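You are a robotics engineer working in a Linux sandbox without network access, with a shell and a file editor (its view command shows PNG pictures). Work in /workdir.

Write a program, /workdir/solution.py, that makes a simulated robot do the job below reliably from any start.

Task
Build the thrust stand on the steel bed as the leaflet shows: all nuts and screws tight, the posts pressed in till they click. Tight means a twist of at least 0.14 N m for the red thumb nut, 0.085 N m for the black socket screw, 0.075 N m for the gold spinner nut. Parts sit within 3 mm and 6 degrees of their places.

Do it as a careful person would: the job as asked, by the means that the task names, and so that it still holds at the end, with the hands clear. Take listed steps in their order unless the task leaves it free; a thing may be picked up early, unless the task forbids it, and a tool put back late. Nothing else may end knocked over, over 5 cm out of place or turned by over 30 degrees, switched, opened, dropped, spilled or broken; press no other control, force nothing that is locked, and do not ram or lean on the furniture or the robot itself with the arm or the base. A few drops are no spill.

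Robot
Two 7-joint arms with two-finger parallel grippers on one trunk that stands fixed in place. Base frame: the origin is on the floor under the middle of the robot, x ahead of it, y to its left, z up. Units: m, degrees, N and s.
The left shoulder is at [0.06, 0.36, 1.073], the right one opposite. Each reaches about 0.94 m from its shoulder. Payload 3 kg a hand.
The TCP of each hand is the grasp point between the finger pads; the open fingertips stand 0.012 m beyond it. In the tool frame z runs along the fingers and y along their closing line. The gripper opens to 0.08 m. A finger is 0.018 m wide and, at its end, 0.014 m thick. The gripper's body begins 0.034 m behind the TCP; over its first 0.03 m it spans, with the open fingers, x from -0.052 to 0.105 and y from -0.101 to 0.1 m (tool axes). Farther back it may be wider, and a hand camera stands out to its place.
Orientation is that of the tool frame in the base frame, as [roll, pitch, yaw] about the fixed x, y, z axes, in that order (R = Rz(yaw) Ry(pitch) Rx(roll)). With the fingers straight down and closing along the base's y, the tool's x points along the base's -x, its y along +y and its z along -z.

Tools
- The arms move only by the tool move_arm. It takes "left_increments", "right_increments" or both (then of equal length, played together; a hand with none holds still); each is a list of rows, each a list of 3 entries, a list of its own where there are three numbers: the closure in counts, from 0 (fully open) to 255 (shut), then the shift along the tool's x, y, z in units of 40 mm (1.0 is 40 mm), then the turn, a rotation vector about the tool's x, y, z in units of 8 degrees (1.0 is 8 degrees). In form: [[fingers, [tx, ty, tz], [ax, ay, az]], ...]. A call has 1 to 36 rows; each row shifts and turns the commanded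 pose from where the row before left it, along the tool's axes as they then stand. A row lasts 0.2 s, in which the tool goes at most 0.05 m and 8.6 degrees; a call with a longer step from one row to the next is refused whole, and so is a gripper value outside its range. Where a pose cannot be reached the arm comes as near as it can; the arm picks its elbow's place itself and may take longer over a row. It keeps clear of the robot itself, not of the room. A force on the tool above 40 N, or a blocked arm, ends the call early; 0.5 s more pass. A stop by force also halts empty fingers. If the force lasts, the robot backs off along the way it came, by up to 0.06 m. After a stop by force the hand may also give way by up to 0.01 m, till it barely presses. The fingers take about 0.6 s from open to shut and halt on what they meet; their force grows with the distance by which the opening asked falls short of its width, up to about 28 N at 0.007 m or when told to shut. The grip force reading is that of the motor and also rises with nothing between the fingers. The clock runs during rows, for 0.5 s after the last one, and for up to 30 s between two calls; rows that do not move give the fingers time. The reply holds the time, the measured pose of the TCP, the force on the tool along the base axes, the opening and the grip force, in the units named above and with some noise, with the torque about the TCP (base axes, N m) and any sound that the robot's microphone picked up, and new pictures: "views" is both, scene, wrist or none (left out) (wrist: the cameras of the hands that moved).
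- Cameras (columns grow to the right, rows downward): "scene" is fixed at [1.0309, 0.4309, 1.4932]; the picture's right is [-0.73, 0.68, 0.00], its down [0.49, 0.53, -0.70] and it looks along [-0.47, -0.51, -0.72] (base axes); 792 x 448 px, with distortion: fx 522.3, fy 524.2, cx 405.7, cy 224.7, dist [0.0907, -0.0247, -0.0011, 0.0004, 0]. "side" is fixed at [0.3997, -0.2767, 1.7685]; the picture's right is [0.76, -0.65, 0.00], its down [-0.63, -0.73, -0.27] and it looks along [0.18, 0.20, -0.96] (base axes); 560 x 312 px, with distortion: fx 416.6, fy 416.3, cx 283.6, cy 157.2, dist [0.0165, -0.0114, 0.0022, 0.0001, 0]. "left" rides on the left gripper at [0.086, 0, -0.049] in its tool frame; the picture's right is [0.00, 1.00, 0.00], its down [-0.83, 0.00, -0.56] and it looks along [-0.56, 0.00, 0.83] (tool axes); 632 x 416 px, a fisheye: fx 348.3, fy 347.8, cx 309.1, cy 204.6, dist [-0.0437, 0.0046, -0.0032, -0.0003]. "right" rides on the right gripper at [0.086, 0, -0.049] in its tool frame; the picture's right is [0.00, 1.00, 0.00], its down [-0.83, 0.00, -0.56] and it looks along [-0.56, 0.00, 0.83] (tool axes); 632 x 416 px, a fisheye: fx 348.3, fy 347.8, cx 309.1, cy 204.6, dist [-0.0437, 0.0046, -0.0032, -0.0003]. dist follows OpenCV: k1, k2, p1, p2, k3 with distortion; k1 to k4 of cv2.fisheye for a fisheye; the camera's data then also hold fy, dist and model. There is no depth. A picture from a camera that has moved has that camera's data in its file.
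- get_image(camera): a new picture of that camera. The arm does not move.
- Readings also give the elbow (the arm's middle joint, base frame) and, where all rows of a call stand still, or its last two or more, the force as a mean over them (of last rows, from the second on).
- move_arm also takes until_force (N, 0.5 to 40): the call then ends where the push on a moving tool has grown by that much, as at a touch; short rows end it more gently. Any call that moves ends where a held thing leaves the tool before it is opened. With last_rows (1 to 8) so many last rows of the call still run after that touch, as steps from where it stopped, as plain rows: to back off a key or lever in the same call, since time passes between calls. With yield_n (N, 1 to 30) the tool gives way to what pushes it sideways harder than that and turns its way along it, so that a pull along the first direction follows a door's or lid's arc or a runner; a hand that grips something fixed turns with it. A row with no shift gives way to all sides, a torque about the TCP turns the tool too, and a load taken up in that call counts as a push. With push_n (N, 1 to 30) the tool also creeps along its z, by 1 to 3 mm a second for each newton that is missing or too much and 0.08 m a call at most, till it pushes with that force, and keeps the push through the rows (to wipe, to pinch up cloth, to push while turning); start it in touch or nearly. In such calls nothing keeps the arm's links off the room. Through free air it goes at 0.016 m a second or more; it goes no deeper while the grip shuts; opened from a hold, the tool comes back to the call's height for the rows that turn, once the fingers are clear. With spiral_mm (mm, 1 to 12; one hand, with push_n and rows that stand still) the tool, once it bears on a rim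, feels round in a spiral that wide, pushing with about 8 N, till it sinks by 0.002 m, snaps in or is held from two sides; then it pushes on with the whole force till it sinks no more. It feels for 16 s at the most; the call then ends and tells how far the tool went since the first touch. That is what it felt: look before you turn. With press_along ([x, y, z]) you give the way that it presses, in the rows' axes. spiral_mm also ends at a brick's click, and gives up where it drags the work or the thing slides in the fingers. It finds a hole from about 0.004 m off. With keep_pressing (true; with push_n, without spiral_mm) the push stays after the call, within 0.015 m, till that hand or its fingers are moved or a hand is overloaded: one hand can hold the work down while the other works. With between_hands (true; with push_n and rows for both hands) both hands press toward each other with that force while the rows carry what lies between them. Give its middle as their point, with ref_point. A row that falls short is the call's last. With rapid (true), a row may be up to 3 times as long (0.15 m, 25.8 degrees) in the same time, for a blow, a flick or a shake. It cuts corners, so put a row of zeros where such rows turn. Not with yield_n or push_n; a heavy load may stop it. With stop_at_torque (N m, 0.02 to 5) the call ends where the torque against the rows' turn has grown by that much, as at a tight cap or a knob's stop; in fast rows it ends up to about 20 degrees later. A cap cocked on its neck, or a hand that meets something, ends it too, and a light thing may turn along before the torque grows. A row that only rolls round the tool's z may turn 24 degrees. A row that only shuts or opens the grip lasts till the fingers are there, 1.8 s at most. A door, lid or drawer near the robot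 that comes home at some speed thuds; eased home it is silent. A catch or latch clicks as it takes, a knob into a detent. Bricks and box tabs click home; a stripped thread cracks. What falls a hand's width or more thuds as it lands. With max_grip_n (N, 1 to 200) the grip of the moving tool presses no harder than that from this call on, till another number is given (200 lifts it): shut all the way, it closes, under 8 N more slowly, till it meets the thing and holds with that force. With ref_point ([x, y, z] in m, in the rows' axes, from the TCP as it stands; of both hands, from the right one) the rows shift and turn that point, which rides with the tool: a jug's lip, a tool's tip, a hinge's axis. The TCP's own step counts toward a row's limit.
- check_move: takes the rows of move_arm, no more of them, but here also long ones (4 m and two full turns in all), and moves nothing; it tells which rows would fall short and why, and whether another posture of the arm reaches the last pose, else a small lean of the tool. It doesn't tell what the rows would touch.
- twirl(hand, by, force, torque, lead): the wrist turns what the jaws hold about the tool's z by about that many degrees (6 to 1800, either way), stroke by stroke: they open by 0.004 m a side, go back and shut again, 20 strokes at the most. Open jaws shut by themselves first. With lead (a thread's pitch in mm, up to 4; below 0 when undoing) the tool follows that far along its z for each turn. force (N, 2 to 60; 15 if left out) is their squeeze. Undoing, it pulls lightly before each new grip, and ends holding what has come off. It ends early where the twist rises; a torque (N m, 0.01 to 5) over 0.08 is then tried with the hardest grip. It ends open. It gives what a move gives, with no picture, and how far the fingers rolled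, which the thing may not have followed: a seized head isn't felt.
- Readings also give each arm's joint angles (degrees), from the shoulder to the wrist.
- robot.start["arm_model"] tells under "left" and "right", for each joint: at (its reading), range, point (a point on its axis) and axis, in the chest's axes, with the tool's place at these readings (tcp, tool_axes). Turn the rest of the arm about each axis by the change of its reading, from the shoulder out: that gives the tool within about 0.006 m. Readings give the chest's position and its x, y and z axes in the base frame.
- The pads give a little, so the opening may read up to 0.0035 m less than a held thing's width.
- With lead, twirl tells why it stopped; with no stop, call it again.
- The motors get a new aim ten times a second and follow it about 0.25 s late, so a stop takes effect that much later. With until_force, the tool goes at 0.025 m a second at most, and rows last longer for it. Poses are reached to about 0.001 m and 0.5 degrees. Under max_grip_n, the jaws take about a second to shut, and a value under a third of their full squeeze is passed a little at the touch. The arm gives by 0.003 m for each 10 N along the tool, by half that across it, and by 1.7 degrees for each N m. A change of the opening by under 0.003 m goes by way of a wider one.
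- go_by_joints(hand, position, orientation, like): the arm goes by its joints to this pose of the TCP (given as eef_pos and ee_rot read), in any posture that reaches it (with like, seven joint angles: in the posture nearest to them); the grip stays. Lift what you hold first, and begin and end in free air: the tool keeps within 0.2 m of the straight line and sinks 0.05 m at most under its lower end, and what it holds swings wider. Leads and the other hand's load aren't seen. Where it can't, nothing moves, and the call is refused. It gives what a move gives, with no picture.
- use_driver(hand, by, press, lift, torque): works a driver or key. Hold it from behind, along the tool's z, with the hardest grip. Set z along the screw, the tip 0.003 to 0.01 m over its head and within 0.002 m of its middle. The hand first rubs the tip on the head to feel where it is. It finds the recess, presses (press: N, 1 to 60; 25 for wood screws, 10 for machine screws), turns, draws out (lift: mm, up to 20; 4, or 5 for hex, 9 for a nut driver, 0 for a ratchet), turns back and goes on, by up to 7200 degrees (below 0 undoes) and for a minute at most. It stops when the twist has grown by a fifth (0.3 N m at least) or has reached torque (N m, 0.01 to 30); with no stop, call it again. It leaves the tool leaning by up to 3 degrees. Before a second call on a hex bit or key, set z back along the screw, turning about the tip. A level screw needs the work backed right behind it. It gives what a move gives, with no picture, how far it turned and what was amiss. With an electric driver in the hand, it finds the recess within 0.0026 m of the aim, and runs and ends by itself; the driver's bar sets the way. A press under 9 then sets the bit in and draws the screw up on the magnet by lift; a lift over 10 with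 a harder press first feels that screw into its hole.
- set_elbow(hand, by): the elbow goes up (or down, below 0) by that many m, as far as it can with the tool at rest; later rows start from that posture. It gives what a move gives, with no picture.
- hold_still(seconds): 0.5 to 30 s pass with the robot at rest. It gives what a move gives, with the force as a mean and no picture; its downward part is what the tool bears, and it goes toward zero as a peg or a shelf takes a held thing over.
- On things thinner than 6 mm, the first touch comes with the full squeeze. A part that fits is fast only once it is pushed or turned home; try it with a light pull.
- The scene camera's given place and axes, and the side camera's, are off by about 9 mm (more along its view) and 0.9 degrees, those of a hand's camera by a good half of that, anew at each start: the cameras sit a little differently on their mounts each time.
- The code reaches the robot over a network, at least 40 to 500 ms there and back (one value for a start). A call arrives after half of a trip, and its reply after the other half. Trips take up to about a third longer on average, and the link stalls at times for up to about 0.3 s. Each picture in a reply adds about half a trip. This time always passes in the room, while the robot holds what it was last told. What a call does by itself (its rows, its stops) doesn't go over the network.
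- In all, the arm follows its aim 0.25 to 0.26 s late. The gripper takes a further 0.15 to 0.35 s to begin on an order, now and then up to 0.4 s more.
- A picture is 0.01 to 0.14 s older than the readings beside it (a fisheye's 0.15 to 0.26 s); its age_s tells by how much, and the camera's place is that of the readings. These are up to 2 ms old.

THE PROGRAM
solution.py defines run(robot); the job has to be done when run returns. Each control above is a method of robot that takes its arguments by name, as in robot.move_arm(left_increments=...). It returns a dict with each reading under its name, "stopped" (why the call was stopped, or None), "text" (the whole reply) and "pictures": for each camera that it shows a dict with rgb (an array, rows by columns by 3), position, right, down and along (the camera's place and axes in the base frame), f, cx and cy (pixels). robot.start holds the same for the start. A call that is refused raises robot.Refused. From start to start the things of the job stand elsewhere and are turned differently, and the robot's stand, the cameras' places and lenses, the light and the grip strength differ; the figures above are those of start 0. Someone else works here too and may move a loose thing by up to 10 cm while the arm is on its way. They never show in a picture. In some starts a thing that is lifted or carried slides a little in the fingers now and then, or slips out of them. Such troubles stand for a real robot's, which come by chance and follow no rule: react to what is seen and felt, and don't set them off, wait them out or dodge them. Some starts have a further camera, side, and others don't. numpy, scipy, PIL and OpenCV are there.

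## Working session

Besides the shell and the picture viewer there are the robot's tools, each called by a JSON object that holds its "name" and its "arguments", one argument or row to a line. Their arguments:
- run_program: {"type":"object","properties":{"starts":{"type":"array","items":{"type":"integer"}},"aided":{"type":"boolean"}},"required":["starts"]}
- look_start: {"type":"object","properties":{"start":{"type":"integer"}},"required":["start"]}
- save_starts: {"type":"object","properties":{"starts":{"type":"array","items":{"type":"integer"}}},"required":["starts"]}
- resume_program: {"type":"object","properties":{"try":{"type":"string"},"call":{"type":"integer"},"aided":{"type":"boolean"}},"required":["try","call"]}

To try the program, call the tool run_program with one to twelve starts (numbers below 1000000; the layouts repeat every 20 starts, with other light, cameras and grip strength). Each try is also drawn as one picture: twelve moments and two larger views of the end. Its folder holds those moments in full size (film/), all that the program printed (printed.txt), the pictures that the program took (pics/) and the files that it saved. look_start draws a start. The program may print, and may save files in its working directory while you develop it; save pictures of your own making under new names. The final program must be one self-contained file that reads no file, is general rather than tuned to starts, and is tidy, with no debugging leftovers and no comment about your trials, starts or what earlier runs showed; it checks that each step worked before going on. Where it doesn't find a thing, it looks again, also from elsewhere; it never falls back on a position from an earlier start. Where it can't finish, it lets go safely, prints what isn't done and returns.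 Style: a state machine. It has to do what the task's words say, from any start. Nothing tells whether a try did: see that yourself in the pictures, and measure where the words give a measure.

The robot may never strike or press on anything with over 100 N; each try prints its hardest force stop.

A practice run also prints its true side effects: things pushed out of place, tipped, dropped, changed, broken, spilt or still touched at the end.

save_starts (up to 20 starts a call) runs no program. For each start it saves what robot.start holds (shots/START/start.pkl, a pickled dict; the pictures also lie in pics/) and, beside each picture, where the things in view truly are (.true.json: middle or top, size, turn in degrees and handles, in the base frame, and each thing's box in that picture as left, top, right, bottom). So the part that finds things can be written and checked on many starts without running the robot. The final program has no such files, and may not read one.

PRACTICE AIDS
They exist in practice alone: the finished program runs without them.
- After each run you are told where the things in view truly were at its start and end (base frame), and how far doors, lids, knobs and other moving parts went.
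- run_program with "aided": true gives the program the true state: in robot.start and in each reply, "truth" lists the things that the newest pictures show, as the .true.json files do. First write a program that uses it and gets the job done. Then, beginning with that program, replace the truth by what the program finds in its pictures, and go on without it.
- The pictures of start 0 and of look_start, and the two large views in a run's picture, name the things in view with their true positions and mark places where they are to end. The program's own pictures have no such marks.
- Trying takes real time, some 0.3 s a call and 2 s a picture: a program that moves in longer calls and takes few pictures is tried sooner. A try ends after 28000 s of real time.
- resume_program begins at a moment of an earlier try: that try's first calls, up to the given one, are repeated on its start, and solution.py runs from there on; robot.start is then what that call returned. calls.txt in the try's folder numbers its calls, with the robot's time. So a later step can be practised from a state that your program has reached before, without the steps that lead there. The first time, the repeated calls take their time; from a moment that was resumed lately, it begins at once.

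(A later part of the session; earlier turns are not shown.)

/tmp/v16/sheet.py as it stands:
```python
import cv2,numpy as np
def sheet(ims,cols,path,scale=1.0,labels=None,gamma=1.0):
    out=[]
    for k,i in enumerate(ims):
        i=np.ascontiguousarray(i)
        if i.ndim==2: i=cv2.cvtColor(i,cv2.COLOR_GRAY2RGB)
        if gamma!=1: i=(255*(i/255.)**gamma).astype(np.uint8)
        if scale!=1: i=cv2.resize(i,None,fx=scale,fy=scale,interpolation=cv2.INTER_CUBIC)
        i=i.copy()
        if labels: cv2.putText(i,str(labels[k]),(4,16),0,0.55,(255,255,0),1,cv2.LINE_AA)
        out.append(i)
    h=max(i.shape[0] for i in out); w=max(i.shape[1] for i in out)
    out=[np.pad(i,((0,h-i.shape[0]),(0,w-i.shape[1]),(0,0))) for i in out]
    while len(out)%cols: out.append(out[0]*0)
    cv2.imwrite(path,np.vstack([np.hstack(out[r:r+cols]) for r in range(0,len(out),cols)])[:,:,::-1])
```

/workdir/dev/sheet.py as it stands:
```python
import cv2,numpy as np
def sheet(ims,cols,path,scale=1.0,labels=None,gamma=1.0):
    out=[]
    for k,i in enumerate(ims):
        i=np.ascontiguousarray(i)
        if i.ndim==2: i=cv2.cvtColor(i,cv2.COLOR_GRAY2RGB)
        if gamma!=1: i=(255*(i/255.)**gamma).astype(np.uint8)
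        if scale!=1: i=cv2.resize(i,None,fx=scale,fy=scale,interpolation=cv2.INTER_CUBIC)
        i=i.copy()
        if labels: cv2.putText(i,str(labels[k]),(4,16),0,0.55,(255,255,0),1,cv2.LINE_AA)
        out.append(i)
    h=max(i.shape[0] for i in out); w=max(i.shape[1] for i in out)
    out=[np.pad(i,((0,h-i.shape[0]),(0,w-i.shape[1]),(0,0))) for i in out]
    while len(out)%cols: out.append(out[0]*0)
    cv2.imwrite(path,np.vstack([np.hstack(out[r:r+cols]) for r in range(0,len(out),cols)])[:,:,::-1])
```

{"name": "run_program", "arguments": {
  "starts": [58,61,62,63,64,65,66,67,68,69,73,74],
  "aided": true
}}

```text
start 58: the program ran to its end; ended at 281 s after 112 calls; force stops 0; side effects: none; picture: runs/019_start58/film.png
truly, at the start (base frame, m): brass spacer block middle [0.396, -0.021, 0.746], turned -94.0 degrees; load cell middle [0.399, -0.414, 0.753], turned -114.0 degrees; mounted motor middle [0.377, -0.598, 0.764], turned -88.0 degrees; pink propeller middle [0.578, -0.577, 0.757], turned -78.0 degrees; guard ring middle [0.637, 0.009, 0.748], turned -14.0 degrees; red thumb nut middle [0.544, -0.167, 0.747], turned -82.0 degrees; red thumb nut middle [0.392, -0.225, 0.747], turned 113.0 degrees; black socket screw middle [0.386, -0.307, 0.749], turned 22.0 degrees; black socket screw middle [0.632, -0.544, 0.749], turned -172.0 degrees; guard post middle [0.44, -0.065, 0.784], turned -90.0 degrees; guard post middle [0.44, -0.11, 0.784], turned -90.0 degrees; guard post middle [0.44, -0.155, 0.784], turned -90.0 degrees; gold spinner nut middle [0.367, -0.705, 0.751], turned -78.0 degrees; blue hex driver middle [0.458, -0.627, 0.815], turned -90.0 degrees; boxed receiver middle [0.463, 0.12, 0.748], turned -170.0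 degrees; steel bed middle [0.538, -0.345, 0.768], turned -90.0 degrees
truly, at the end (base frame, m): brass spacer block middle [0.538, -0.269, 0.756], turned -90.0 degrees; load cell middle [0.437, -0.391, 0.759], turned -101.0 degrees; mounted motor middle [0.377, -0.598, 0.764], turned -88.0 degrees; pink propeller middle [0.578, -0.577, 0.757], turned -78.0 degrees; guard ring middle [0.637, 0.009, 0.748], turned -14.0 degrees; red thumb nut middle [0.544, -0.167, 0.747], turned -82.0 degrees; red thumb nut middle [0.392, -0.225, 0.747], turned 113.0 degrees; black socket screw middle [0.386, -0.307, 0.749], turned 22.0 degrees; black socket screw middle [0.632, -0.544, 0.749], turned -172.0 degrees; guard post middle [0.44, -0.065, 0.784], turned -90.0 degrees; guard post middle [0.44, -0.11, 0.784], turned -90.0 degrees; guard post middle [0.44, -0.155, 0.784], turned -90.0 degrees; gold spinner nut middle [0.367, -0.705, 0.751], turned -78.0 degrees; steel bed middle [0.538, -0.345, 0.768], turned -90.0 degrees; blue hex driver middle [0.458, -0.627, 0.815], turned -90.0 degrees; leaflet middle [0.811, -0.402, 0.873], turned -86.0 degrees
truly, parts that move: teal mailer left inner wall turns from 90 (shut) to 0 (open) degrees: -0 at the start, -0 to -0 on the way, -0 at the end; teal mailer right inner wall turns from 90 (shut) to 0 (open) degrees: -0 at the start, -0 to -0 on the way, -0 at the end; teal mailer right wall top turns from 90 (shut) to 0 (open) degrees: -0 at the start, -0 to -0 on the way, -0 at the end
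Setback: injected drop of the spacer.
Setback: injected drop of the load cell.
CRASH for low, high in area], level, step)
  File "solution.py", line 687, in __init__
    smooth = cv2.GaussianBlur(view.rgb, (0, 0), 0.35 * step * view.focus[0] / rise)
cv2.error: OpenCV(4.12.0) /io/opencv/modules/imgproc/src/smooth.dispatch.cpp:293: error: (-215:Assertion failed) ksize.width > 0 && ksize.width % 2 == 1 && ksize.height > 0 && ksize.height % 2 == 1 in function 'createGaussianKernels'

start 61: the program ran to its end; ended at 2495 s after 769 calls; force stops 0; side effects: none; picture: runs/019_start61/film.png
truly, at the start (base frame, m): brass spacer block middle [0.457, 0.052, 0.746], turned 97.0 degrees; load cell middle [0.47, -0.129, 0.753], turned 95.0 degrees; mounted motor middle [0.471, -0.32, 0.764], turned 42.0 degrees; pink propeller middle [0.678, -0.377, 0.757], turned -78.0 degrees; guard ring middle [0.664, 0.164, 0.748], turned 5.0 degrees; red thumb nut middle [0.754, 0.008, 0.747], turned 48.0 degrees; red thumb nut middle [0.632, 0.041, 0.747], turned 24.0 degrees; black socket screw middle [0.517, -0.505, 0.749], turned 45.0 degrees; black socket screw middle [0.771, -0.265, 0.749], turned 125.0 degrees; guard post middle [0.54, 0.135, 0.784], turned -90.0 degrees; guard post middle [0.54, 0.09, 0.784], turned -90.0 degrees; guard post middle [0.54, 0.045, 0.784], turned -90.0 degrees; gold spinner nut middle [0.411, -0.25, 0.751], turned -141.0 degrees; blue hex driver middle [0.558, -0.427, 0.815], turned -90.0 degrees; boxed receiver middle [0.563, 0.32, 0.748], turned -170.0 degrees; steel bed middle [0.638, -0.144, 0.768], turned -90.0 degrees
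truly, at the end (base frame, m): brass spacer block middle [0.637, -0.069, 0.756], turned 90.0 degrees; load cell middle [0.638, -0.122, 0.775], turned -90.0 degrees; mounted motor middle [0.639, -0.176, 0.8], turned 90.0 degrees; pink propeller middle [0.606, -0.139, 0.754], turned -96.0 degrees; guard ring middle [0.664, 0.164, 0.748], turned 5.0 degrees; red thumb nut middle [0.637, -0.093, 0.791], turned 33.0 degrees; red thumb nut middle [0.637, -0.046, 0.791], turned -17.0 degrees; black socket screw middle [0.638, -0.151, 0.787], turned -133.0 degrees; black socket screw middle [0.639, -0.199, 0.787], turned 161.0 degrees; guard post middle [0.54, 0.135, 0.784], turned -90.0 degrees; guard post middle [0.54, 0.09, 0.784], turned -90.0 degrees; guard post middle [0.54, 0.045, 0.784], turned -90.0 degrees; gold spinner nut middle [0.411, -0.25, 0.751], turned -141.0 degrees; blue hex driver middle [0.558, -0.427, 0.815], turned 65.0 degrees; teal mailer front wall middle [0.458, 0.59, 0.741], turned to 0.0 degrees (shut 90.0, open 0.0); teal mailer left front ear middle [0.46, 0.689, 0.741], turned to -0.0 degrees (shut 90.0, open 0.0)
truly, parts that move: teal mailer front wall turns from 90 (shut) to 0 (open) degrees: 0 at the start, 0 to 0 on the way, 0 at the end; teal mailer right inner wall turns from 90 (shut) to 0 (open) degrees: -0 at the start, -0 to -0 on the way, -0 at the end; teal mailer left front ear turns from 90 (shut) to 0 (open) degrees: -0 at the start, -0 to -0 on the way, -0 at the end
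Setback: injected drop of the motor.
Setback: injected drop of the motor.
Setback: injected drop of the screw.
Setback: injected drop of the screw.
Setback: injected drop of the driver.
Setback: the screw is not tight yet.
Setback: the propeller is no longer where it was.
Setback: the fingers did not get the propeller.
Setback: injected drop of the propeller.
Setback: no hand can get at the propeller.
Setback: no hand can get at the propeller.
Setback: no hand can get at the propeller.
Not done: propeller, spinner nut, post, post, post, guard ring.

start 62: the program ran to its end; ended at 3386 s after 973 calls; force stops 0; side effects: none; picture: runs/019_start62/film.png
truly, at the start (base frame, m): brass spacer block middle [0.502, -0.104, 0.746], turned -23.0 degrees; load cell middle [0.44, -0.326, 0.753], turned -78.0 degrees; mounted motor middle [0.612, -0.427, 0.764], turned 99.0 degrees; pink propeller middle [0.678, -0.477, 0.757], turned -78.0 degrees; guard ring middle [0.679, 0.019, 0.748], turned 145.0 degrees; red thumb nut middle [0.435, 0.085, 0.747], turned -79.0 degrees; red thumb nut middle [0.454, 0.022, 0.747], turned 8.0 degrees; black socket screw middle [0.756, -0.514, 0.749], turned -147.0 degrees; black socket screw middle [0.747, -0.129, 0.749], turned -96.0 degrees; guard post middle [0.54, 0.035, 0.784], turned -90.0 degrees; guard post middle [0.54, -0.01, 0.784], turned -90.0 degrees; guard post middle [0.54, -0.055, 0.784], turned -90.0 degrees; gold spinner nut middle [0.526, -0.366, 0.751], turned 128.0 degrees; blue hex driver middle [0.558, -0.527, 0.815], turned -90.0 degrees; steel bed middle [0.638, -0.244, 0.768], turned -90.0 degrees; boxed receiver middle [0.563, 0.22, 0.748], turned -170.0 degrees
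truly, at the end (base frame, m): brass spacer block middle [0.627, -0.185, 0.756], turned -103.0 degrees; load cell middle [0.615, -0.235, 0.775], turned -103.0 degrees; mounted motor middle [0.604, -0.287, 0.8], turned 77.0 degrees; pink propeller middle [0.603, -0.288, 0.815], turned -26.0 degrees; guard ring middle [0.578, -0.233, 0.797], turned 121.0 degrees; red thumb nut middle [0.632, -0.162, 0.791], turned -153.0 degrees; red thumb nut middle [0.622, -0.208, 0.791], turned -50.0 degrees; black socket screw middle [0.598, -0.311, 0.787], turned 29.0 degrees; black socket screw middle [0.609, -0.264, 0.787], turned 129.0 degrees; guard post middle [0.514, -0.17, 0.747], turned 41.0 degrees; guard post middle [0.679, -0.265, 0.78], turned -164.0 degrees; guard post middle [0.585, -0.365, 0.78], turned -142.0 degrees; gold spinner nut middle [0.604, -0.287, 0.83], turned 65.0 degrees; blue hex driver middle [0.56, -0.527, 0.816], turned -90.0 degrees; steel bed middle [0.61, -0.258, 0.768], turned -103.0 degrees; teal mailer left front ear middle [0.46, 0.589, 0.741], turned to -0.0 degrees (shut 90.0, open 0.0)
truly, parts that move: teal mailer left front ear turns from 90 (shut) to 0 (open) degrees: -0 at the start, -0 to -0 on the way, -0 at the end; teal mailer right inner wall turns from 90 (shut) to 0 (open) degrees: -0 at the start, -0 to -0 on the way, -0 at the end; teal mailer right wall top turns from 90 (shut) to 0 (open) degrees: -0 at the start, -0 to -0 on the way, -0 at the end
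Setback: the screw is not tight yet.
Setback: injected drop of the propeller.
Setback: injected drop of the spinner nut.
Setback: the spinner nut has to be gripped anew.
Setback: injected drop of the post.
Setback: injected drop of the post.
Setback: injected drop of the guard ring.
Setback: injected drop of the guard ring.
Setback: the guard ring can't be found.
Setback: the fingers did not get the guard ring.
Setback: the guard ring touched something too early.
Setback: the guard ring has slipped out of the fingers.
Setback: the guard ring can't be found.
Setback: the guard ring can't be found.
Not done: guard ring.

start 63: the program ran to its end; ended at 981 s after 234 calls; force stops 0; side effects: none; picture: runs/019_start63/film.png
truly, at the start (base frame, m): brass spacer block middle [0.497, -0.118, 0.746], turned -100.0 degrees; load cell middle [0.533, -0.266, 0.753], turned -89.0 degrees; mounted motor middle [0.503, -0.46, 0.764], turned 95.0 degrees; pink propeller middle [0.728, -0.427, 0.757], turned -78.0 degrees; guard ring middle [0.739, 0.103, 0.748], turned -21.0 degrees; red thumb nut middle [0.525, 0.035, 0.747], turned -83.0 degrees; red thumb nut middle [0.601, 0.166, 0.747], turned -74.0 degrees; black socket screw middle [0.527, -0.05, 0.749], turned 43.0 degrees; black socket screw middle [0.458, -0.364, 0.749], turned -142.0 degrees; guard post middle [0.59, 0.085, 0.784], turned -90.0 degrees; guard post middle [0.59, 0.04, 0.784], turned -90.0 degrees; guard post middle [0.59, -0.005, 0.784], turned -90.0 degrees; gold spinner nut middle [0.466, -0.232, 0.751], turned 28.0 degrees; blue hex driver middle [0.608, -0.477, 0.815], turned -90.0 degrees; boxed receiver middle [0.613, 0.27, 0.748], turned -170.0 degrees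; steel bed middle [0.688, -0.194, 0.768], turned -90.0 degrees
truly, at the end (base frame, m): brass spacer block middle [0.688, -0.12, 0.756], turned -90.0 degrees; load cell middle [0.688, -0.173, 0.795], turned -91.0 degrees; mounted motor middle [0.503, -0.46, 0.764], turned 95.0 degrees; pink propeller middle [0.728, -0.427, 0.757], turned -78.0 degrees; guard ring middle [0.739, 0.103, 0.748], turned -21.0 degrees; red thumb nut middle [0.525, 0.035, 0.747], turned -83.0 degrees; red thumb nut middle [0.601, 0.166, 0.747], turned -74.0 degrees; black socket screw middle [0.527, -0.05, 0.749], turned 43.0 degrees; black socket screw middle [0.458, -0.364, 0.749], turned -142.0 degrees; guard post middle [0.59, 0.085, 0.784], turned -90.0 degrees; guard post middle [0.59, 0.04, 0.784], turned -90.0 degrees; guard post middle [0.59, -0.005, 0.784], turned -90.0 degrees; gold spinner nut middle [0.466, -0.232, 0.751], turned 28.0 degrees; leaflet middle [0.954, -0.278, 0.873], turned -96.0 degrees; blue hex driver middle [0.608, -0.477, 0.815], turned -90.0 degrees; steel bed middle [0.688, -0.194, 0.768], turned -90.0 degrees
truly, parts that move: teal mailer right inner wall turns from 90 (shut) to 0 (open) degrees: -0 at the start, -0 to -0 on the way, -0 at the end
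Setback: injected drop of the spacer.
Setback: injected drop of the load cell.
Setback: injected drop of the load cell.
Setback: the load cell can't be found.
CRASH for low, high in area], level, step)
  File "solution.py", line 687, in __init__
    smooth = cv2.GaussianBlur(view.rgb, (0, 0), 0.35 * step * view.focus[0] / rise)
cv2.error: OpenCV(4.12.0) /io/opencv/modules/imgproc/src/smooth.dispatch.cpp:293: error: (-215:Assertion failed) ksize.width > 0 && ksize.width % 2 == 1 && ksize.height > 0 && ksize.height % 2 == 1 in function 'createGaussianKernels'

start 64: the program ran to its end; ended at 1967 s after 421 calls; force stops 0; side effects: ts motor on the floor; picture: runs/019_start64/film.png
truly, at the start (base frame, m): brass spacer block middle [0.55, 0.114, 0.746], turned -76.0 degrees; load cell middle [0.506, -0.199, 0.753], turned -104.0 degrees; mounted motor middle [0.473, -0.511, 0.764], turned 62.0 degrees; pink propeller middle [0.728, -0.477, 0.757], turned -78.0 degrees; guard ring middle [0.783, 0.073, 0.748], turned -10.0 degrees; red thumb nut middle [0.658, -0.061, 0.747], turned 138.0 degrees; red thumb nut middle [0.502, 0.01, 0.747], turned 121.0 degrees; black socket screw middle [0.677, -0.443, 0.749], turned -141.0 degrees; black socket screw middle [0.797, -0.528, 0.749], turned -6.0 degrees; guard post middle [0.59, 0.035, 0.784], turned -90.0 degrees; guard post middle [0.59, -0.01, 0.784], turned -90.0 degrees; guard post middle [0.59, -0.055, 0.784], turned -90.0 degrees; gold spinner nut middle [0.557, -0.33, 0.751], turned 96.0 degrees; blue hex driver middle [0.608, -0.527, 0.815], turned -90.0 degrees; steel bed middle [0.688, -0.244, 0.768], turned -90.0 degrees; boxed receiver middle [0.613, 0.22, 0.748], turned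 -170.0 degrees
truly, at the end (base frame, m): brass spacer block middle [0.686, -0.169, 0.756], turned -90.0 degrees; load cell middle [0.687, -0.221, 0.775], turned -89.0 degrees; mounted motor middle [0.568, -0.101, 0.015], turned 76.0 degrees; pink propeller middle [0.728, -0.477, 0.757], turned -78.0 degrees; guard ring middle [0.783, 0.073, 0.748], turned -10.0 degrees; red thumb nut middle [0.686, -0.145, 0.791], turned 100.0 degrees; red thumb nut middle [0.686, -0.192, 0.791], turned 78.0 degrees; black socket screw middle [0.677, -0.443, 0.749], turned -141.0 degrees; black socket screw middle [0.797, -0.528, 0.749], turned -6.0 degrees; guard post middle [0.59, 0.035, 0.784], turned -90.0 degrees; guard post middle [0.59, -0.01, 0.784], turned -90.0 degrees; guard post middle [0.59, -0.055, 0.784], turned -90.0 degrees; gold spinner nut middle [0.557, -0.33, 0.751], turned 96.0 degrees; blue hex driver middle [0.608, -0.527, 0.815], turned -90.0 degrees; steel bed middle [0.687, -0.244, 0.768], turned -89.0 degrees
truly, parts that move: teal mailer right inner wall turns from 90 (shut) to 0 (open) degrees: -0 at the start, -0 to -0 on the way, -0 at the end; teal mailer right wall top turns from 90 (shut) to 0 (open) degrees: -0 at the start, -0 to -0 on the way, -0 at the end
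Setback: injected drop of the motor.
Setback: the motor can't be found.
Setback: the motor can't be found.
Setback: the motor can't be found.
Setback: the motor can't be found.
Not done: motor, screw, screw, driver, propeller, spinner nut, post, post, post, guard ring.

start 65: the program ran to its end; ended at 3825 s after 813 calls; force stops 0; side effects: none; picture: runs/019_start65/film.png
truly, at the start (base frame, m): brass spacer block middle [0.555, 0.032, 0.746], turned -121.0 degrees; load cell middle [0.441, -0.157, 0.753], turned 73.0 degrees; mounted motor middle [0.45, -0.489, 0.764], turned -160.0 degrees; pink propeller middle [0.628, -0.377, 0.757], turned -78.0 degrees; guard ring middle [0.768, 0.138, 0.748], turned -116.0 degrees; red thumb nut middle [0.392, -0.298, 0.747], turned 21.0 degrees; red thumb nut middle [0.388, 0.097, 0.747], turned -21.0 degrees; black socket screw middle [0.419, -0.422, 0.749], turned 37.0 degrees; black socket screw middle [0.702, -0.235, 0.749], turned 18.0 degrees; guard post middle [0.49, 0.135, 0.784], turned -90.0 degrees; guard post middle [0.49, 0.09, 0.784], turned -90.0 degrees; guard post middle [0.49, 0.045, 0.784], turned -90.0 degrees; gold spinner nut middle [0.376, -0.234, 0.751], turned -142.0 degrees; blue hex driver middle [0.508, -0.427, 0.815], turned -90.0 degrees; steel bed middle [0.588, -0.144, 0.768], turned -90.0 degrees; boxed receiver middle [0.513, 0.32, 0.748], turned -170.0 degrees
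truly, at the end (base frame, m): brass spacer block middle [0.586, -0.069, 0.756], turned -89.0 degrees; load cell middle [0.587, -0.12, 0.775], turned -89.0 degrees; mounted motor middle [0.588, -0.174, 0.8], turned -89.0 degrees; pink propeller middle [0.632, -0.368, 0.752], turned -20.0 degrees; guard ring middle [0.768, 0.138, 0.748], turned -116.0 degrees; red thumb nut middle [0.585, -0.045, 0.791], turned 25.0 degrees; red thumb nut middle [0.586, -0.092, 0.791], turned -67.0 degrees; black socket screw middle [0.587, -0.15, 0.787], turned -50.0 degrees; guard post middle [0.49, 0.135, 0.784], turned -90.0 degrees; guard post middle [0.49, 0.09, 0.784], turned -90.0 degrees; guard post middle [0.49, 0.045, 0.784], turned -90.0 degrees; gold spinner nut middle [0.376, -0.234, 0.751], turned -142.0 degrees; blue hex driver middle [0.508, -0.427, 0.815], turned -90.0 degrees; teal mailer front wall middle [0.408, 0.59, 0.741], turned to 0.0 degrees (shut 90.0, open 0.0); teal mailer left front ear middle [0.41, 0.689, 0.741], turned to -0.0 degrees (shut 90.0, open 0.0); steel bed middle [0.587, -0.144, 0.768], turned -89.0 degrees
truly, parts that move: teal mailer front wall turns from 90 (shut) to 0 (open) degrees: 0 at the start, 0 to 0 on the way, 0 at the end; teal mailer right inner wall turns from 90 (shut) to 0 (open) degrees: -0 at the start, -0 to -0 on the way, -0 at the end; teal mailer left front ear turns from 90 (shut) to 0 (open) degrees: -0 at the start, -0 to -0 on the way, -0 at the end
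Setback: the fingers did not get the thumb nut.
Setback: the screw is not tight yet.
Setback: the screw is not tight yet.
Setback: injected drop of the propeller.
Setback: the fingers did not get the propeller.
Setback: the propeller can't be found.
Setback: the propeller can't be found.
Setback: the propeller can't be found.
Setback: the propeller does not come free.
Setback: the propeller can't be found.
Not done: propeller, spinner nut, post, post, post, guard ring.

start 66: the program ran to its end; ended at 1189 s after 221 calls; force stops 0; side effects: none; picture: runs/019_start66/film.png
truly, at the start (base frame, m): brass spacer block middle [0.45, 0.116, 0.746], turned 141.0 degrees; load cell middle [0.423, -0.16, 0.753], turned -91.0 degrees; mounted motor middle [0.481, -0.285, 0.764], turned -179.0 degrees; pink propeller middle [0.678, -0.377, 0.757], turned -78.0 degrees; guard ring middle [0.658, 0.192, 0.748], turned -168.0 degrees; red thumb nut middle [0.496, -0.099, 0.747], turned -82.0 degrees; red thumb nut middle [0.411, 0.221, 0.747], turned 39.0 degrees; black socket screw middle [0.426, -0.344, 0.749], turned 62.0 degrees; black socket screw middle [0.792, -0.28, 0.749], turned -40.0 degrees; guard post middle [0.54, 0.135, 0.784], turned -90.0 degrees; guard post middle [0.54, 0.09, 0.784], turned -90.0 degrees; guard post middle [0.54, 0.045, 0.784], turned -90.0 degrees; gold spinner nut middle [0.831, -0.382, 0.751], turned 167.0 degrees; blue hex driver middle [0.558, -0.427, 0.815], turned -90.0 degrees; boxed receiver middle [0.563, 0.32, 0.748], turned -170.0 degrees; leaflet middle [0.899, -0.02, 0.873], turned -100.0 degrees
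truly, at the end (base frame, m): brass spacer block middle [0.638, -0.07, 0.756], turned -90.0 degrees; load cell middle [0.638, -0.123, 0.794], turned -88.0 degrees; mounted motor middle [0.481, -0.285, 0.764], turned -179.0 degrees; pink propeller middle [0.678, -0.377, 0.757], turned -78.0 degrees; guard ring middle [0.658, 0.192, 0.748], turned -168.0 degrees; red thumb nut middle [0.496, -0.099, 0.747], turned -82.0 degrees; red thumb nut middle [0.411, 0.221, 0.747], turned 39.0 degrees; black socket screw middle [0.792, -0.28, 0.749], turned -40.0 degrees; guard post middle [0.54, 0.135, 0.784], turned -90.0 degrees; guard post middle [0.54, 0.09, 0.784], turned -90.0 degrees; guard post middle [0.54, 0.045, 0.784], turned -90.0 degrees; gold spinner nut middle [0.831, -0.382, 0.751], turned 167.0 degrees; blue hex driver middle [0.558, -0.427, 0.815], turned -90.0 degrees; steel bed middle [0.638, -0.145, 0.768], turned -90.0 degrees; teal mailer front wall middle [0.458, 0.59, 0.741], turned to 0.0 degrees (shut 90.0, open 0.0); teal mailer left front ear middle [0.46, 0.689, 0.741], turned to -0.0 degrees (shut 90.0, open 0.0)
truly, parts that move: teal mailer front wall turns from 90 (shut) to 0 (open) degrees: 0 at the start, 0 to 0 on the way, 0 at the end; teal mailer right inner wall turns from 90 (shut) to 0 (open) degrees: -0 at the start, -0 to -0 on the way, -0 at the end; teal mailer right wall top turns from 90 (shut) to 0 (open) degrees: -0 at the start, -0 to -0 on the way, -0 at the end; teal mailer left front ear turns from 90 (shut) to 0 (open) degrees: -0 at the start, -0 to -0 on the way, -0 at the end
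Setback: injected drop of the spacer.
Setback: injected drop of the load cell.
Setback: the load cell can't be found.
Setback: the load cell can't be found.
CRASH for low, high in area], level, step)
  File "solution.py", line 687, in __init__
    smooth = cv2.GaussianBlur(view.rgb, (0, 0), 0.35 * step * view.focus[0] / rise)
cv2.error: OpenCV(4.12.0) /io/opencv/modules/imgproc/src/smooth.dispatch.cpp:293: error: (-215:Assertion failed) ksize.width > 0 && ksize.width % 2 == 1 && ksize.height > 0 && ksize.height % 2 == 1 in function 'createGaussianKernels'

start 67: the program ran to its end; ended at 1503 s after 410 calls; force stops 0; side effects: none; picture: runs/019_start67/film.png
truly, at the start (base frame, m): brass spacer block middle [0.377, -0.198, 0.746], turned 76.0 degrees; load cell middle [0.707, -0.054, 0.753], turned -86.0 degrees; mounted motor middle [0.436, -0.314, 0.764], turned -17.0 degrees; pink propeller middle [0.628, -0.377, 0.757], turned -78.0 degrees; guard ring middle [0.713, 0.175, 0.748], turned 178.0 degrees; red thumb nut middle [0.449, -0.195, 0.747], turned 137.0 degrees; red thumb nut middle [0.384, -0.03, 0.747], turned 90.0 degrees; black socket screw middle [0.444, -0.255, 0.749], turned 91.0 degrees; black socket screw middle [0.399, -0.364, 0.749], turned 112.0 degrees; guard post middle [0.49, 0.135, 0.784], turned -90.0 degrees; guard post middle [0.49, 0.09, 0.784], turned -90.0 degrees; guard post middle [0.49, 0.045, 0.784], turned -90.0 degrees; gold spinner nut middle [0.448, -0.081, 0.751], turned -83.0 degrees; blue hex driver middle [0.508, -0.427, 0.815], turned -90.0 degrees; steel bed middle [0.588, -0.144, 0.768], turned -90.0 degrees; boxed receiver middle [0.513, 0.32, 0.748], turned -170.0 degrees
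truly, at the end (base frame, m): brass spacer block middle [0.587, -0.069, 0.756], turned 91.0 degrees; load cell middle [0.586, -0.121, 0.775], turned -90.0 degrees; mounted motor middle [0.589, -0.174, 0.802], turned -90.0 degrees; pink propeller middle [0.628, -0.377, 0.757], turned -78.0 degrees; guard ring middle [0.713, 0.175, 0.748], turned 178.0 degrees; red thumb nut middle [0.586, -0.093, 0.791], turned 122.0 degrees; red thumb nut middle [0.586, -0.046, 0.791], turned 48.0 degrees; black socket screw middle [0.444, -0.255, 0.749], turned 91.0 degrees; black socket screw middle [0.522, -0.283, 0.749], turned -133.0 degrees; guard post middle [0.49, 0.135, 0.784], turned -90.0 degrees; guard post middle [0.49, 0.09, 0.784], turned -90.0 degrees; guard post middle [0.49, 0.045, 0.784], turned -90.0 degrees; gold spinner nut middle [0.448, -0.081, 0.751], turned -83.0 degrees; blue hex driver middle [0.508, -0.427, 0.815], turned -90.0 degrees; teal mailer front wall middle [0.408, 0.59, 0.741], turned to 0.0 degrees (shut 90.0, open 0.0); teal mailer left front ear middle [0.41, 0.689, 0.741], turned to -0.0 degrees (shut 90.0, open 0.0)
truly, parts that move: teal mailer front wall turns from 90 (shut) to 0 (open) degrees: 0 at the start, 0 to 0 on the way, 0 at the end; teal mailer left front ear turns from 90 (shut) to 0 (open) degrees: -0 at the start, -0 to -0 on the way, -0 at the end; teal mailer right inner wall turns from 90 (shut) to 0 (open) degrees: -0 at the start, -0 to -0 on the way, -0 at the end
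Setback: injected drop of the motor.
Setback: injected drop of the motor.
Setback: injected drop of the screw.
Setback: injected drop of the screw.
Setback: no hand can get at the screw.
Setback: no hand can get at the screw.
Setback: no hand can get at the screw.
Setback: no hand can get at the screw.
Not done: screw, screw, driver, propeller, spinner nut, post, post, post, guard ring.

start 68: the program ran to its end; ended at 2889 s after 880 calls; force stops 0; side effects: none; picture: runs/019_start68/film.png
truly, at the start (base frame, m): brass spacer block middle [0.477, -0.357, 0.746], turned 81.0 degrees; load cell middle [0.473, -0.183, 0.753], turned -91.0 degrees; mounted motor middle [0.471, -0.534, 0.764], turned -53.0 degrees; pink propeller middle [0.678, -0.477, 0.757], turned -78.0 degrees; guard ring middle [0.678, 0.017, 0.748], turned -144.0 degrees; red thumb nut middle [0.523, -0.151, 0.747], turned 119.0 degrees; red thumb nut middle [0.524, -0.288, 0.747], turned -30.0 degrees; black socket screw middle [0.423, -0.372, 0.749], turned -71.0 degrees; black socket screw middle [0.758, -0.219, 0.749], turned 86.0 degrees; guard post middle [0.54, 0.035, 0.784], turned -90.0 degrees; guard post middle [0.54, -0.01, 0.784], turned -90.0 degrees; guard post middle [0.54, -0.055, 0.784], turned -90.0 degrees; gold spinner nut middle [0.622, -0.488, 0.751], turned 149.0 degrees; blue hex driver middle [0.558, -0.527, 0.815], turned -90.0 degrees; steel bed middle [0.638, -0.244, 0.768], turned -90.0 degrees; boxed receiver middle [0.563, 0.22, 0.748], turned -170.0 degrees
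truly, at the end (base frame, m): brass spacer block middle [0.637, -0.17, 0.756], turned 90.0 degrees; load cell middle [0.638, -0.221, 0.775], turned -89.0 degrees; mounted motor middle [0.638, -0.274, 0.8], turned -89.0 degrees; pink propeller middle [0.638, -0.274, 0.814], turned -96.0 degrees; guard ring middle [0.637, -0.281, 0.814], turned -90.0 degrees; red thumb nut middle [0.637, -0.146, 0.791], turned 106.0 degrees; red thumb nut middle [0.637, -0.193, 0.791], turned -34.0 degrees; black socket screw middle [0.639, -0.298, 0.787], turned 5.0 degrees; black socket screw middle [0.638, -0.25, 0.787], turned 167.0 degrees; guard post middle [0.569, -0.235, 0.78], turned -121.0 degrees; guard post middle [0.705, -0.235, 0.78], turned -126.0 degrees; guard post middle [0.638, -0.354, 0.78], turned 124.0 degrees; gold spinner nut middle [0.638, -0.274, 0.83], turned 114.0 degrees; blue hex driver middle [0.558, -0.527, 0.815], turned -90.0 degrees; steel bed middle [0.637, -0.244, 0.768], turned -90.0 degrees; teal mailer left front ear middle [0.46, 0.589, 0.741], turned to -0.0 degrees (shut 90.0, open 0.0)
truly, parts that move: teal mailer left front ear turns from 90 (shut) to 0 (open) degrees: -0 at the start, -0 to -0 on the way, -0 at the end; teal mailer right inner wall turns from 90 (shut) to 0 (open) degrees: -0 at the start, -0 to -0 on the way, -0 at the end
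Setback: injected drop of the propeller.
Setback: the propeller can't be found.
Setback: injected drop of the spinner nut.
Setback: injected drop of the post.
Setback: injected drop of the post.
Setback: the fingers did not get the post.
Setback: the fingers did not get the post.
Setback: the fingers did not get the post.
Setback: injected drop of the guard ring.
Setback: injected drop of the guard ring.
Not done: the propeller is not quite at its place.

start 69: the program ran to its end; ended at 293 s after 110 calls; force stops 0; side effects: none; picture: runs/019_start69/film.png
truly, at the start (base frame, m): brass spacer block middle [0.384, -0.004, 0.746], turned 62.0 degrees; load cell middle [0.459, -0.194, 0.753], turned 92.0 degrees; mounted motor middle [0.423, -0.35, 0.764], turned -178.0 degrees; pink propeller middle [0.628, -0.377, 0.757], turned -78.0 degrees; guard ring middle [0.663, 0.077, 0.748], turned 5.0 degrees; red thumb nut middle [0.428, 0.175, 0.747], turned -78.0 degrees; red thumb nut middle [0.377, 0.091, 0.747], turned 12.0 degrees; black socket screw middle [0.801, -0.41, 0.749], turned -171.0 degrees; black socket screw middle [0.463, -0.395, 0.749], turned -161.0 degrees; guard post middle [0.49, 0.135, 0.784], turned -90.0 degrees; guard post middle [0.49, 0.09, 0.784], turned -90.0 degrees; guard post middle [0.49, 0.045, 0.784], turned -90.0 degrees; gold spinner nut middle [0.564, -0.387, 0.751], turned 104.0 degrees; blue hex driver middle [0.508, -0.427, 0.815], turned -90.0 degrees; boxed receiver middle [0.513, 0.32, 0.748], turned -170.0 degrees; steel bed middle [0.588, -0.145, 0.768], turned -90.0 degrees
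truly, at the end (base frame, m): brass spacer block middle [0.588, -0.07, 0.756], turned 90.0 degrees; load cell middle [0.54, -0.151, 0.763], turned -159.0 degrees; mounted motor middle [0.423, -0.35, 0.764], turned -178.0 degrees; pink propeller middle [0.628, -0.377, 0.757], turned -78.0 degrees; guard ring middle [0.663, 0.077, 0.748], turned 5.0 degrees; red thumb nut middle [0.428, 0.175, 0.747], turned -78.0 degrees; red thumb nut middle [0.377, 0.091, 0.747], turned 12.0 degrees; black socket screw middle [0.801, -0.41, 0.749], turned -171.0 degrees; black socket screw middle [0.463, -0.395, 0.749], turned -161.0 degrees; guard post middle [0.49, 0.135, 0.784], turned -90.0 degrees; guard post middle [0.49, 0.09, 0.784], turned -90.0 degrees; guard post middle [0.49, 0.045, 0.784], turned -90.0 degrees; gold spinner nut middle [0.564, -0.387, 0.751], turned 104.0 degrees; steel bed middle [0.588, -0.145, 0.768], turned -90.0 degrees; blue hex driver middle [0.508, -0.427, 0.815], turned -90.0 degrees; leaflet middle [0.885, -0.086, 0.873], turned -88.0 degrees
truly, parts that move: teal mailer front wall turns from 90 (shut) to 0 (open) degrees: 0 at the start, 0 to 0 on the way, 0 at the end; teal mailer right inner wall turns from 90 (shut) to 0 (open) degrees: -0 at the start, -0 to -0 on the way, -0 at the end
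Setback: injected drop of the spacer.
Setback: injected drop of the load cell.
CRASH for low, high in area], level, step)
  File "solution.py", line 687, in __init__
    smooth = cv2.GaussianBlur(view.rgb, (0, 0), 0.35 * step * view.focus[0] / rise)
cv2.error: OpenCV(4.12.0) /io/opencv/modules/imgproc/src/smooth.dispatch.cpp:293: error: (-215:Assertion failed) ksize.width > 0 && ksize.width % 2 == 1 && ksize.height > 0 && ksize.height % 2 == 1 in function 'createGaussianKernels'

start 73: the program ran to its end; ended at 2458 s after 499 calls; force stops 0; side effects: none; picture: runs/019_start73/film.png
truly, at the start (base frame, m): brass spacer block middle [0.419, -0.013, 0.746], turned 122.0 degrees; load cell middle [0.372, -0.162, 0.753], turned -87.0 degrees; mounted motor middle [0.451, -0.256, 0.764], turned -24.0 degrees; pink propeller middle [0.628, -0.377, 0.757], turned -78.0 degrees; guard ring middle [0.61, 0.119, 0.748], turned 8.0 degrees; red thumb nut middle [0.423, -0.093, 0.747], turned 81.0 degrees; red thumb nut middle [0.389, 0.089, 0.747], turned 115.0 degrees; black socket screw middle [0.561, -0.42, 0.749], turned -63.0 degrees; black socket screw middle [0.497, -0.51, 0.749], turned -19.0 degrees; guard post middle [0.49, 0.135, 0.784], turned -90.0 degrees; guard post middle [0.49, 0.09, 0.784], turned -90.0 degrees; guard post middle [0.49, 0.045, 0.784], turned -90.0 degrees; gold spinner nut middle [0.443, -0.142, 0.751], turned 46.0 degrees; blue hex driver middle [0.508, -0.427, 0.815], turned -90.0 degrees; steel bed middle [0.588, -0.145, 0.768], turned -90.0 degrees; boxed receiver middle [0.513, 0.32, 0.748], turned -170.0 degrees
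truly, at the end (base frame, m): brass spacer block middle [0.585, -0.07, 0.756], turned 91.0 degrees; load cell middle [0.586, -0.121, 0.775], turned -89.0 degrees; mounted motor middle [0.62, -0.319, 0.755], turned 99.0 degrees; pink propeller middle [0.59, -0.383, 0.744], turned -63.0 degrees; guard ring middle [0.61, 0.119, 0.748], turned 8.0 degrees; red thumb nut middle [0.585, -0.093, 0.791], turned 46.0 degrees; red thumb nut middle [0.585, -0.046, 0.791], turned 67.0 degrees; black socket screw middle [0.561, -0.42, 0.749], turned -63.0 degrees; black socket screw middle [0.497, -0.51, 0.749], turned -19.0 degrees; guard post middle [0.49, 0.135, 0.784], turned -90.0 degrees; guard post middle [0.49, 0.09, 0.784], turned -90.0 degrees; guard post middle [0.49, 0.045, 0.784], turned -90.0 degrees; gold spinner nut middle [0.443, -0.142, 0.751], turned 46.0 degrees; blue hex driver middle [0.508, -0.427, 0.815], turned -90.0 degrees; teal mailer front wall middle [0.408, 0.59, 0.741], turned to 0.0 degrees (shut 90.0, open 0.0); teal mailer left front ear middle [0.41, 0.689, 0.741], turned to -0.0 degrees (shut 90.0, open 0.0)
truly, parts that move: teal mailer right inner wall turns from 90 (shut) to 0 (open) degrees: -0 at the start, -0 to -0 on the way, -0 at the end; teal mailer front wall turns from 90 (shut) to 0 (open) degrees: 0 at the start, 0 to 0 on the way, 0 at the end; teal mailer right wall top turns from 90 (shut) to 0 (open) degrees: -0 at the start, -0 to -0 on the way, -0 at the end; teal mailer left front ear turns from 90 (shut) to 0 (open) degrees: -0 at the start, -0 to -0 on the way, -0 at the end
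Setback: injected drop of the motor.
Setback: injected drop of the motor.
Setback: the motor can't be found.
Setback: the motor can't be found.
Setback: the motor can't be found.
Setback: the motor can't be found.
Not done: motor, screw, screw, driver, propeller, spinner nut, post, post, post, guard ring.

start 74: the program ran to its end; ended at 2884 s after 881 calls; force stops 0; side effects: none; picture: runs/019_start74/film.png
truly, at the start (base frame, m): brass spacer block middle [0.456, 0.147, 0.746], turned 8.0 degrees; load cell middle [0.452, -0.239, 0.753], turned -107.0 degrees; mounted motor middle [0.375, -0.168, 0.764], turned -74.0 degrees; pink propeller middle [0.628, -0.427, 0.757], turned -78.0 degrees; guard ring middle [0.606, 0.028, 0.748], turned 4.0 degrees; red thumb nut middle [0.429, -0.118, 0.747], turned -26.0 degrees; red thumb nut middle [0.591, 0.141, 0.747], turned 153.0 degrees; black socket screw middle [0.675, -0.347, 0.749], turned -10.0 degrees; black socket screw middle [0.701, -0.192, 0.749], turned -63.0 degrees; guard post middle [0.49, 0.085, 0.784], turned -90.0 degrees; guard post middle [0.49, 0.04, 0.784], turned -90.0 degrees; guard post middle [0.49, -0.005, 0.784], turned -90.0 degrees; gold spinner nut middle [0.708, -0.424, 0.751], turned -161.0 degrees; blue hex driver middle [0.508, -0.477, 0.815], turned -90.0 degrees; steel bed middle [0.588, -0.194, 0.768], turned -90.0 degrees; boxed receiver middle [0.513, 0.27, 0.748], turned -170.0 degrees
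truly, at the end (base frame, m): brass spacer block middle [0.586, -0.121, 0.756], turned -90.0 degrees; load cell middle [0.586, -0.172, 0.775], turned -90.0 degrees; mounted motor middle [0.585, -0.226, 0.8], turned -90.0 degrees; pink propeller middle [0.585, -0.226, 0.814], turned -98.0 degrees; guard ring middle [0.606, 0.028, 0.748], turned 4.0 degrees; red thumb nut middle [0.586, -0.097, 0.791], turned -40.0 degrees; red thumb nut middle [0.586, -0.144, 0.791], turned 109.0 degrees; black socket screw middle [0.586, -0.25, 0.787], turned -180.0 degrees; black socket screw middle [0.586, -0.202, 0.787], turned -180.0 degrees; guard post middle [0.49, 0.085, 0.784], turned -90.0 degrees; guard post middle [0.49, 0.04, 0.784], turned -90.0 degrees; guard post middle [0.555, -0.129, 0.788], turned -96.0 degrees; gold spinner nut middle [0.585, -0.226, 0.83], turned 18.0 degrees; blue hex driver middle [0.508, -0.477, 0.815], turned -90.0 degrees; steel bed middle [0.586, -0.196, 0.768], turned -90.0 degrees; teal mailer left front ear middle [0.41, 0.639, 0.741], turned to -0.0 degrees (shut 90.0, open 0.0)
truly, parts that move: teal mailer left front ear turns from 90 (shut) to 0 (open) degrees: -0 at the start, -0 to -0 on the way, -0 at the end; teal mailer right inner wall turns from 90 (shut) to 0 (open) degrees: -0 at the start, -0 to -0 on the way, -0 at the end; teal mailer right wall top turns from 90 (shut) to 0 (open) degrees: -0 at the start, -0 to -0 on the way, -0 at the end
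Setback: the screw is not tight yet.
Setback: the screw is not tight yet.
Setback: injected drop of the propeller.
Setback: injected drop of the spinner nut.
Setback: injected drop of the post.
Setback: the post can't be found.
Setback: the post can't be found.
Setback: the post can't be found.
Setback: the post can't be found.
Not done: post, post, post, guard ring.
```

```bash
cd /workdir/dev; cat o.sh lg.sh; cat lib.py; ls ../runs | tail -13
```

```text
#!/bin/bash
# o.sh RUN_startS from_call to_call : trace without the survey list
awk -v a=${2:-0} -v b=${3:-99999} '{ if (match($0,/#[0-9]+/)) n=substr($0,RSTART+1,RLENGTH-1)+0; if (n>=a && n<=b) print }' /workdir/runs/$1/out.txt | grep -v '^      \|NEXT_STEP\|RECOVER' | sed -e 's/ cpu[0-9.]*//; s/^ *//; s/truelean/tl/; s/contact//; s/ roll0//' | cut -c1-${4:-170}
#!/bin/bash
# compact log view: lg.sh RUN_startS from to width
sed -n "${2:-1},${3:-\$}p" /workdir/runs/$1/log.txt | sed -e "s/'right_increments': //; s/'left_increments': /L /; s/'hand': 'right', //; s/'position.*'like': [^]]*]//; s/move_arm //; s/the commanded pose is now the measured one//; s/'//g; s/, /,/g; s/press_along: \[[^]]*\]//; s/ \[[0-9]*\] / /; s/; the commanded pose now lies[^|]*//; s/the force on the tool changed by as much as was asked/TOUCH/g; s/ (right hand)//g; s/STOP stopped in row [0-9]*: \(.\{20\}\)[^|]*stopped in row/STOP/" | { if [ -z "$Q" ]; then sed -e 's/ q\[[^]]*\]//; s/ M\[[^]]*\]//'; else cat; fi; } | cut -c1-${4:-420}
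# dev: loads the parts of the program into this namespace + helpers
import glob,os,pickle,time
_d=os.path.dirname(os.path.abspath(__file__))
for _f in sorted(glob.glob(_d+'/p[0-9]*.py')): exec(compile(open(_f).read(),_f,'exec'))
from sheet import sheet
np.set_printoptions(precision=2,suppress=True,linewidth=200)
def load(run,cam='right'):
    L=[l for l in pickle.load(open(glob.glob('/workdir/runs/%s/log.pkl'%run)[0],'rb')) if l['cam']==cam and l['tag']]
    m=np.eye(4); V=[]
    for l in L:
        v=View(l['pic'],m,l['pose'],l['w']); v.tag=l['tag']; v.truth=l['truth'] or []; V.append(v)
    return V
def overlay(items,view,size=330,pad=14,gamma=0.75,blockers=(),dots=True):
    ls=[Outline(s,p,view,blockers) for s,p in items]
    px=np.vstack([l.pixels for l in ls])
    if not len(px): return np.zeros((size,size,3),np.uint8)
    c=(px.min(0)+px.max(0))/2; h=np.ptp(px,axis=0).max()/2+pad; k=size/2/h
    A=np.array([[k,0,size/2-k*c[0]],[0,k,size/2-k*c[1]]])
    im=cv2.warpAffine(view.rgb,A,(size,size),flags=cv2.INTER_CUBIC); im=(255*np.clip(im/255.,0,1)**gamma).astype(np.uint8)
    if dots:
      for p in px@A[:,:2].T+A[:,2]: cv2.circle(im,tuple(np.round(p*16).astype(int).tolist()),12,(255,255,0),-1,cv2.LINE_AA,4)
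    return im
def show_twist(T): t=pose_twist(T); return np.append(t[:3]*1e3,np.degrees(t[3:]))
ORIGIN={'block':(0,0,6),'cell':(-53.5,0,13.25),'thumb':(0,0,7),'motor':(0,0,24),'screw':(0,0,9),'driver':(0,0,71.5),'propeller':(0,0,4.5),'spinner':(0,0,11),'post':(0,0,38),'guard ring':(6.75,0,8),'bed':(-30,0,18)}
def true_poses(truth,name):
    return [flat(*t['centre'],t['yaw'])@shift(*(-np.array(ORIGIN[name])*MM)) for t in truth if name in t['name']]
def loadc(run,s):
    V=load('%s_start%d'%(run,s)); m,P=pickle.load(open(_d+'/cal%d.pk'%s,'rb')); V[0].mount[:]=m; return V,P
SH={'block':SPACER,'cell':CELL,'thumb':THUMB_NUT,'motor':MOTOR,'screw':SCREW,'driver':DRIVER,'propeller':PROPELLER,'spinner':SPINNER,'post':POST,'guard ring':RING}
def loadp(run):
    f=open('/workdir/runs/%s/pics.pk'%run,'rb'); V=[]
    while True:
        try: d=pickle.load(f)
        except Exception: break
        d['pic']['rgb']=cv2.imdecode(d['pic']['rgb'],1)
        v=View(d['pic'],d['mount'],d['pose'],d['w']); v.__dict__.update({k:d[k] for k in ('n','tag','truth','things','load','height')}); V.append(v)
    for v in V: v.mount=V[-1].mount
    return V
def bench_of(v,skip=()):
    W=Bench(); W.height=v.height; W.unseen_height=0
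    for n,p in v.things:
        if n not in skip: W.add(n,p)
    return W
def mosaic(ims,cols,name):
    ims=list(ims); ims+=[np.zeros_like(ims[0])]*(-len(ims)%cols)
    cv2.imwrite('/workdir/v/'+name,np.vstack([np.hstack(ims[i:i+cols]) for i in range(0,len(ims),cols)])[...,::-1])
def crop(v,pt,half,size=400,gamma=.6):
    c=v.project(np.array(pt)); k=size/2/half; A=np.array([[k,0,size/2-k*c[0]],[0,k,size/2-k*c[1]]])
    return (255*np.clip(cv2.warpAffine(v.rgb,A,(size,size),flags=cv2.INTER_CUBIC)/255.,0,1)**gamma).astype(np.uint8)
def byn(V,n): return [v for v in V if v.n==n][0]
def ps(P): return 'None' if P is None else '(%.1f,%.1f,%.1f y%.1f l%.1f)'%(*(P[:3,3]*1e3),yaw_of(P),lean_of(P))
018_start57
019_start58
019_start61
019_start62
019_start63
019_start64
019_start65
019_start66
019_start67
019_start68
019_start69
019_start73
019_start74
```

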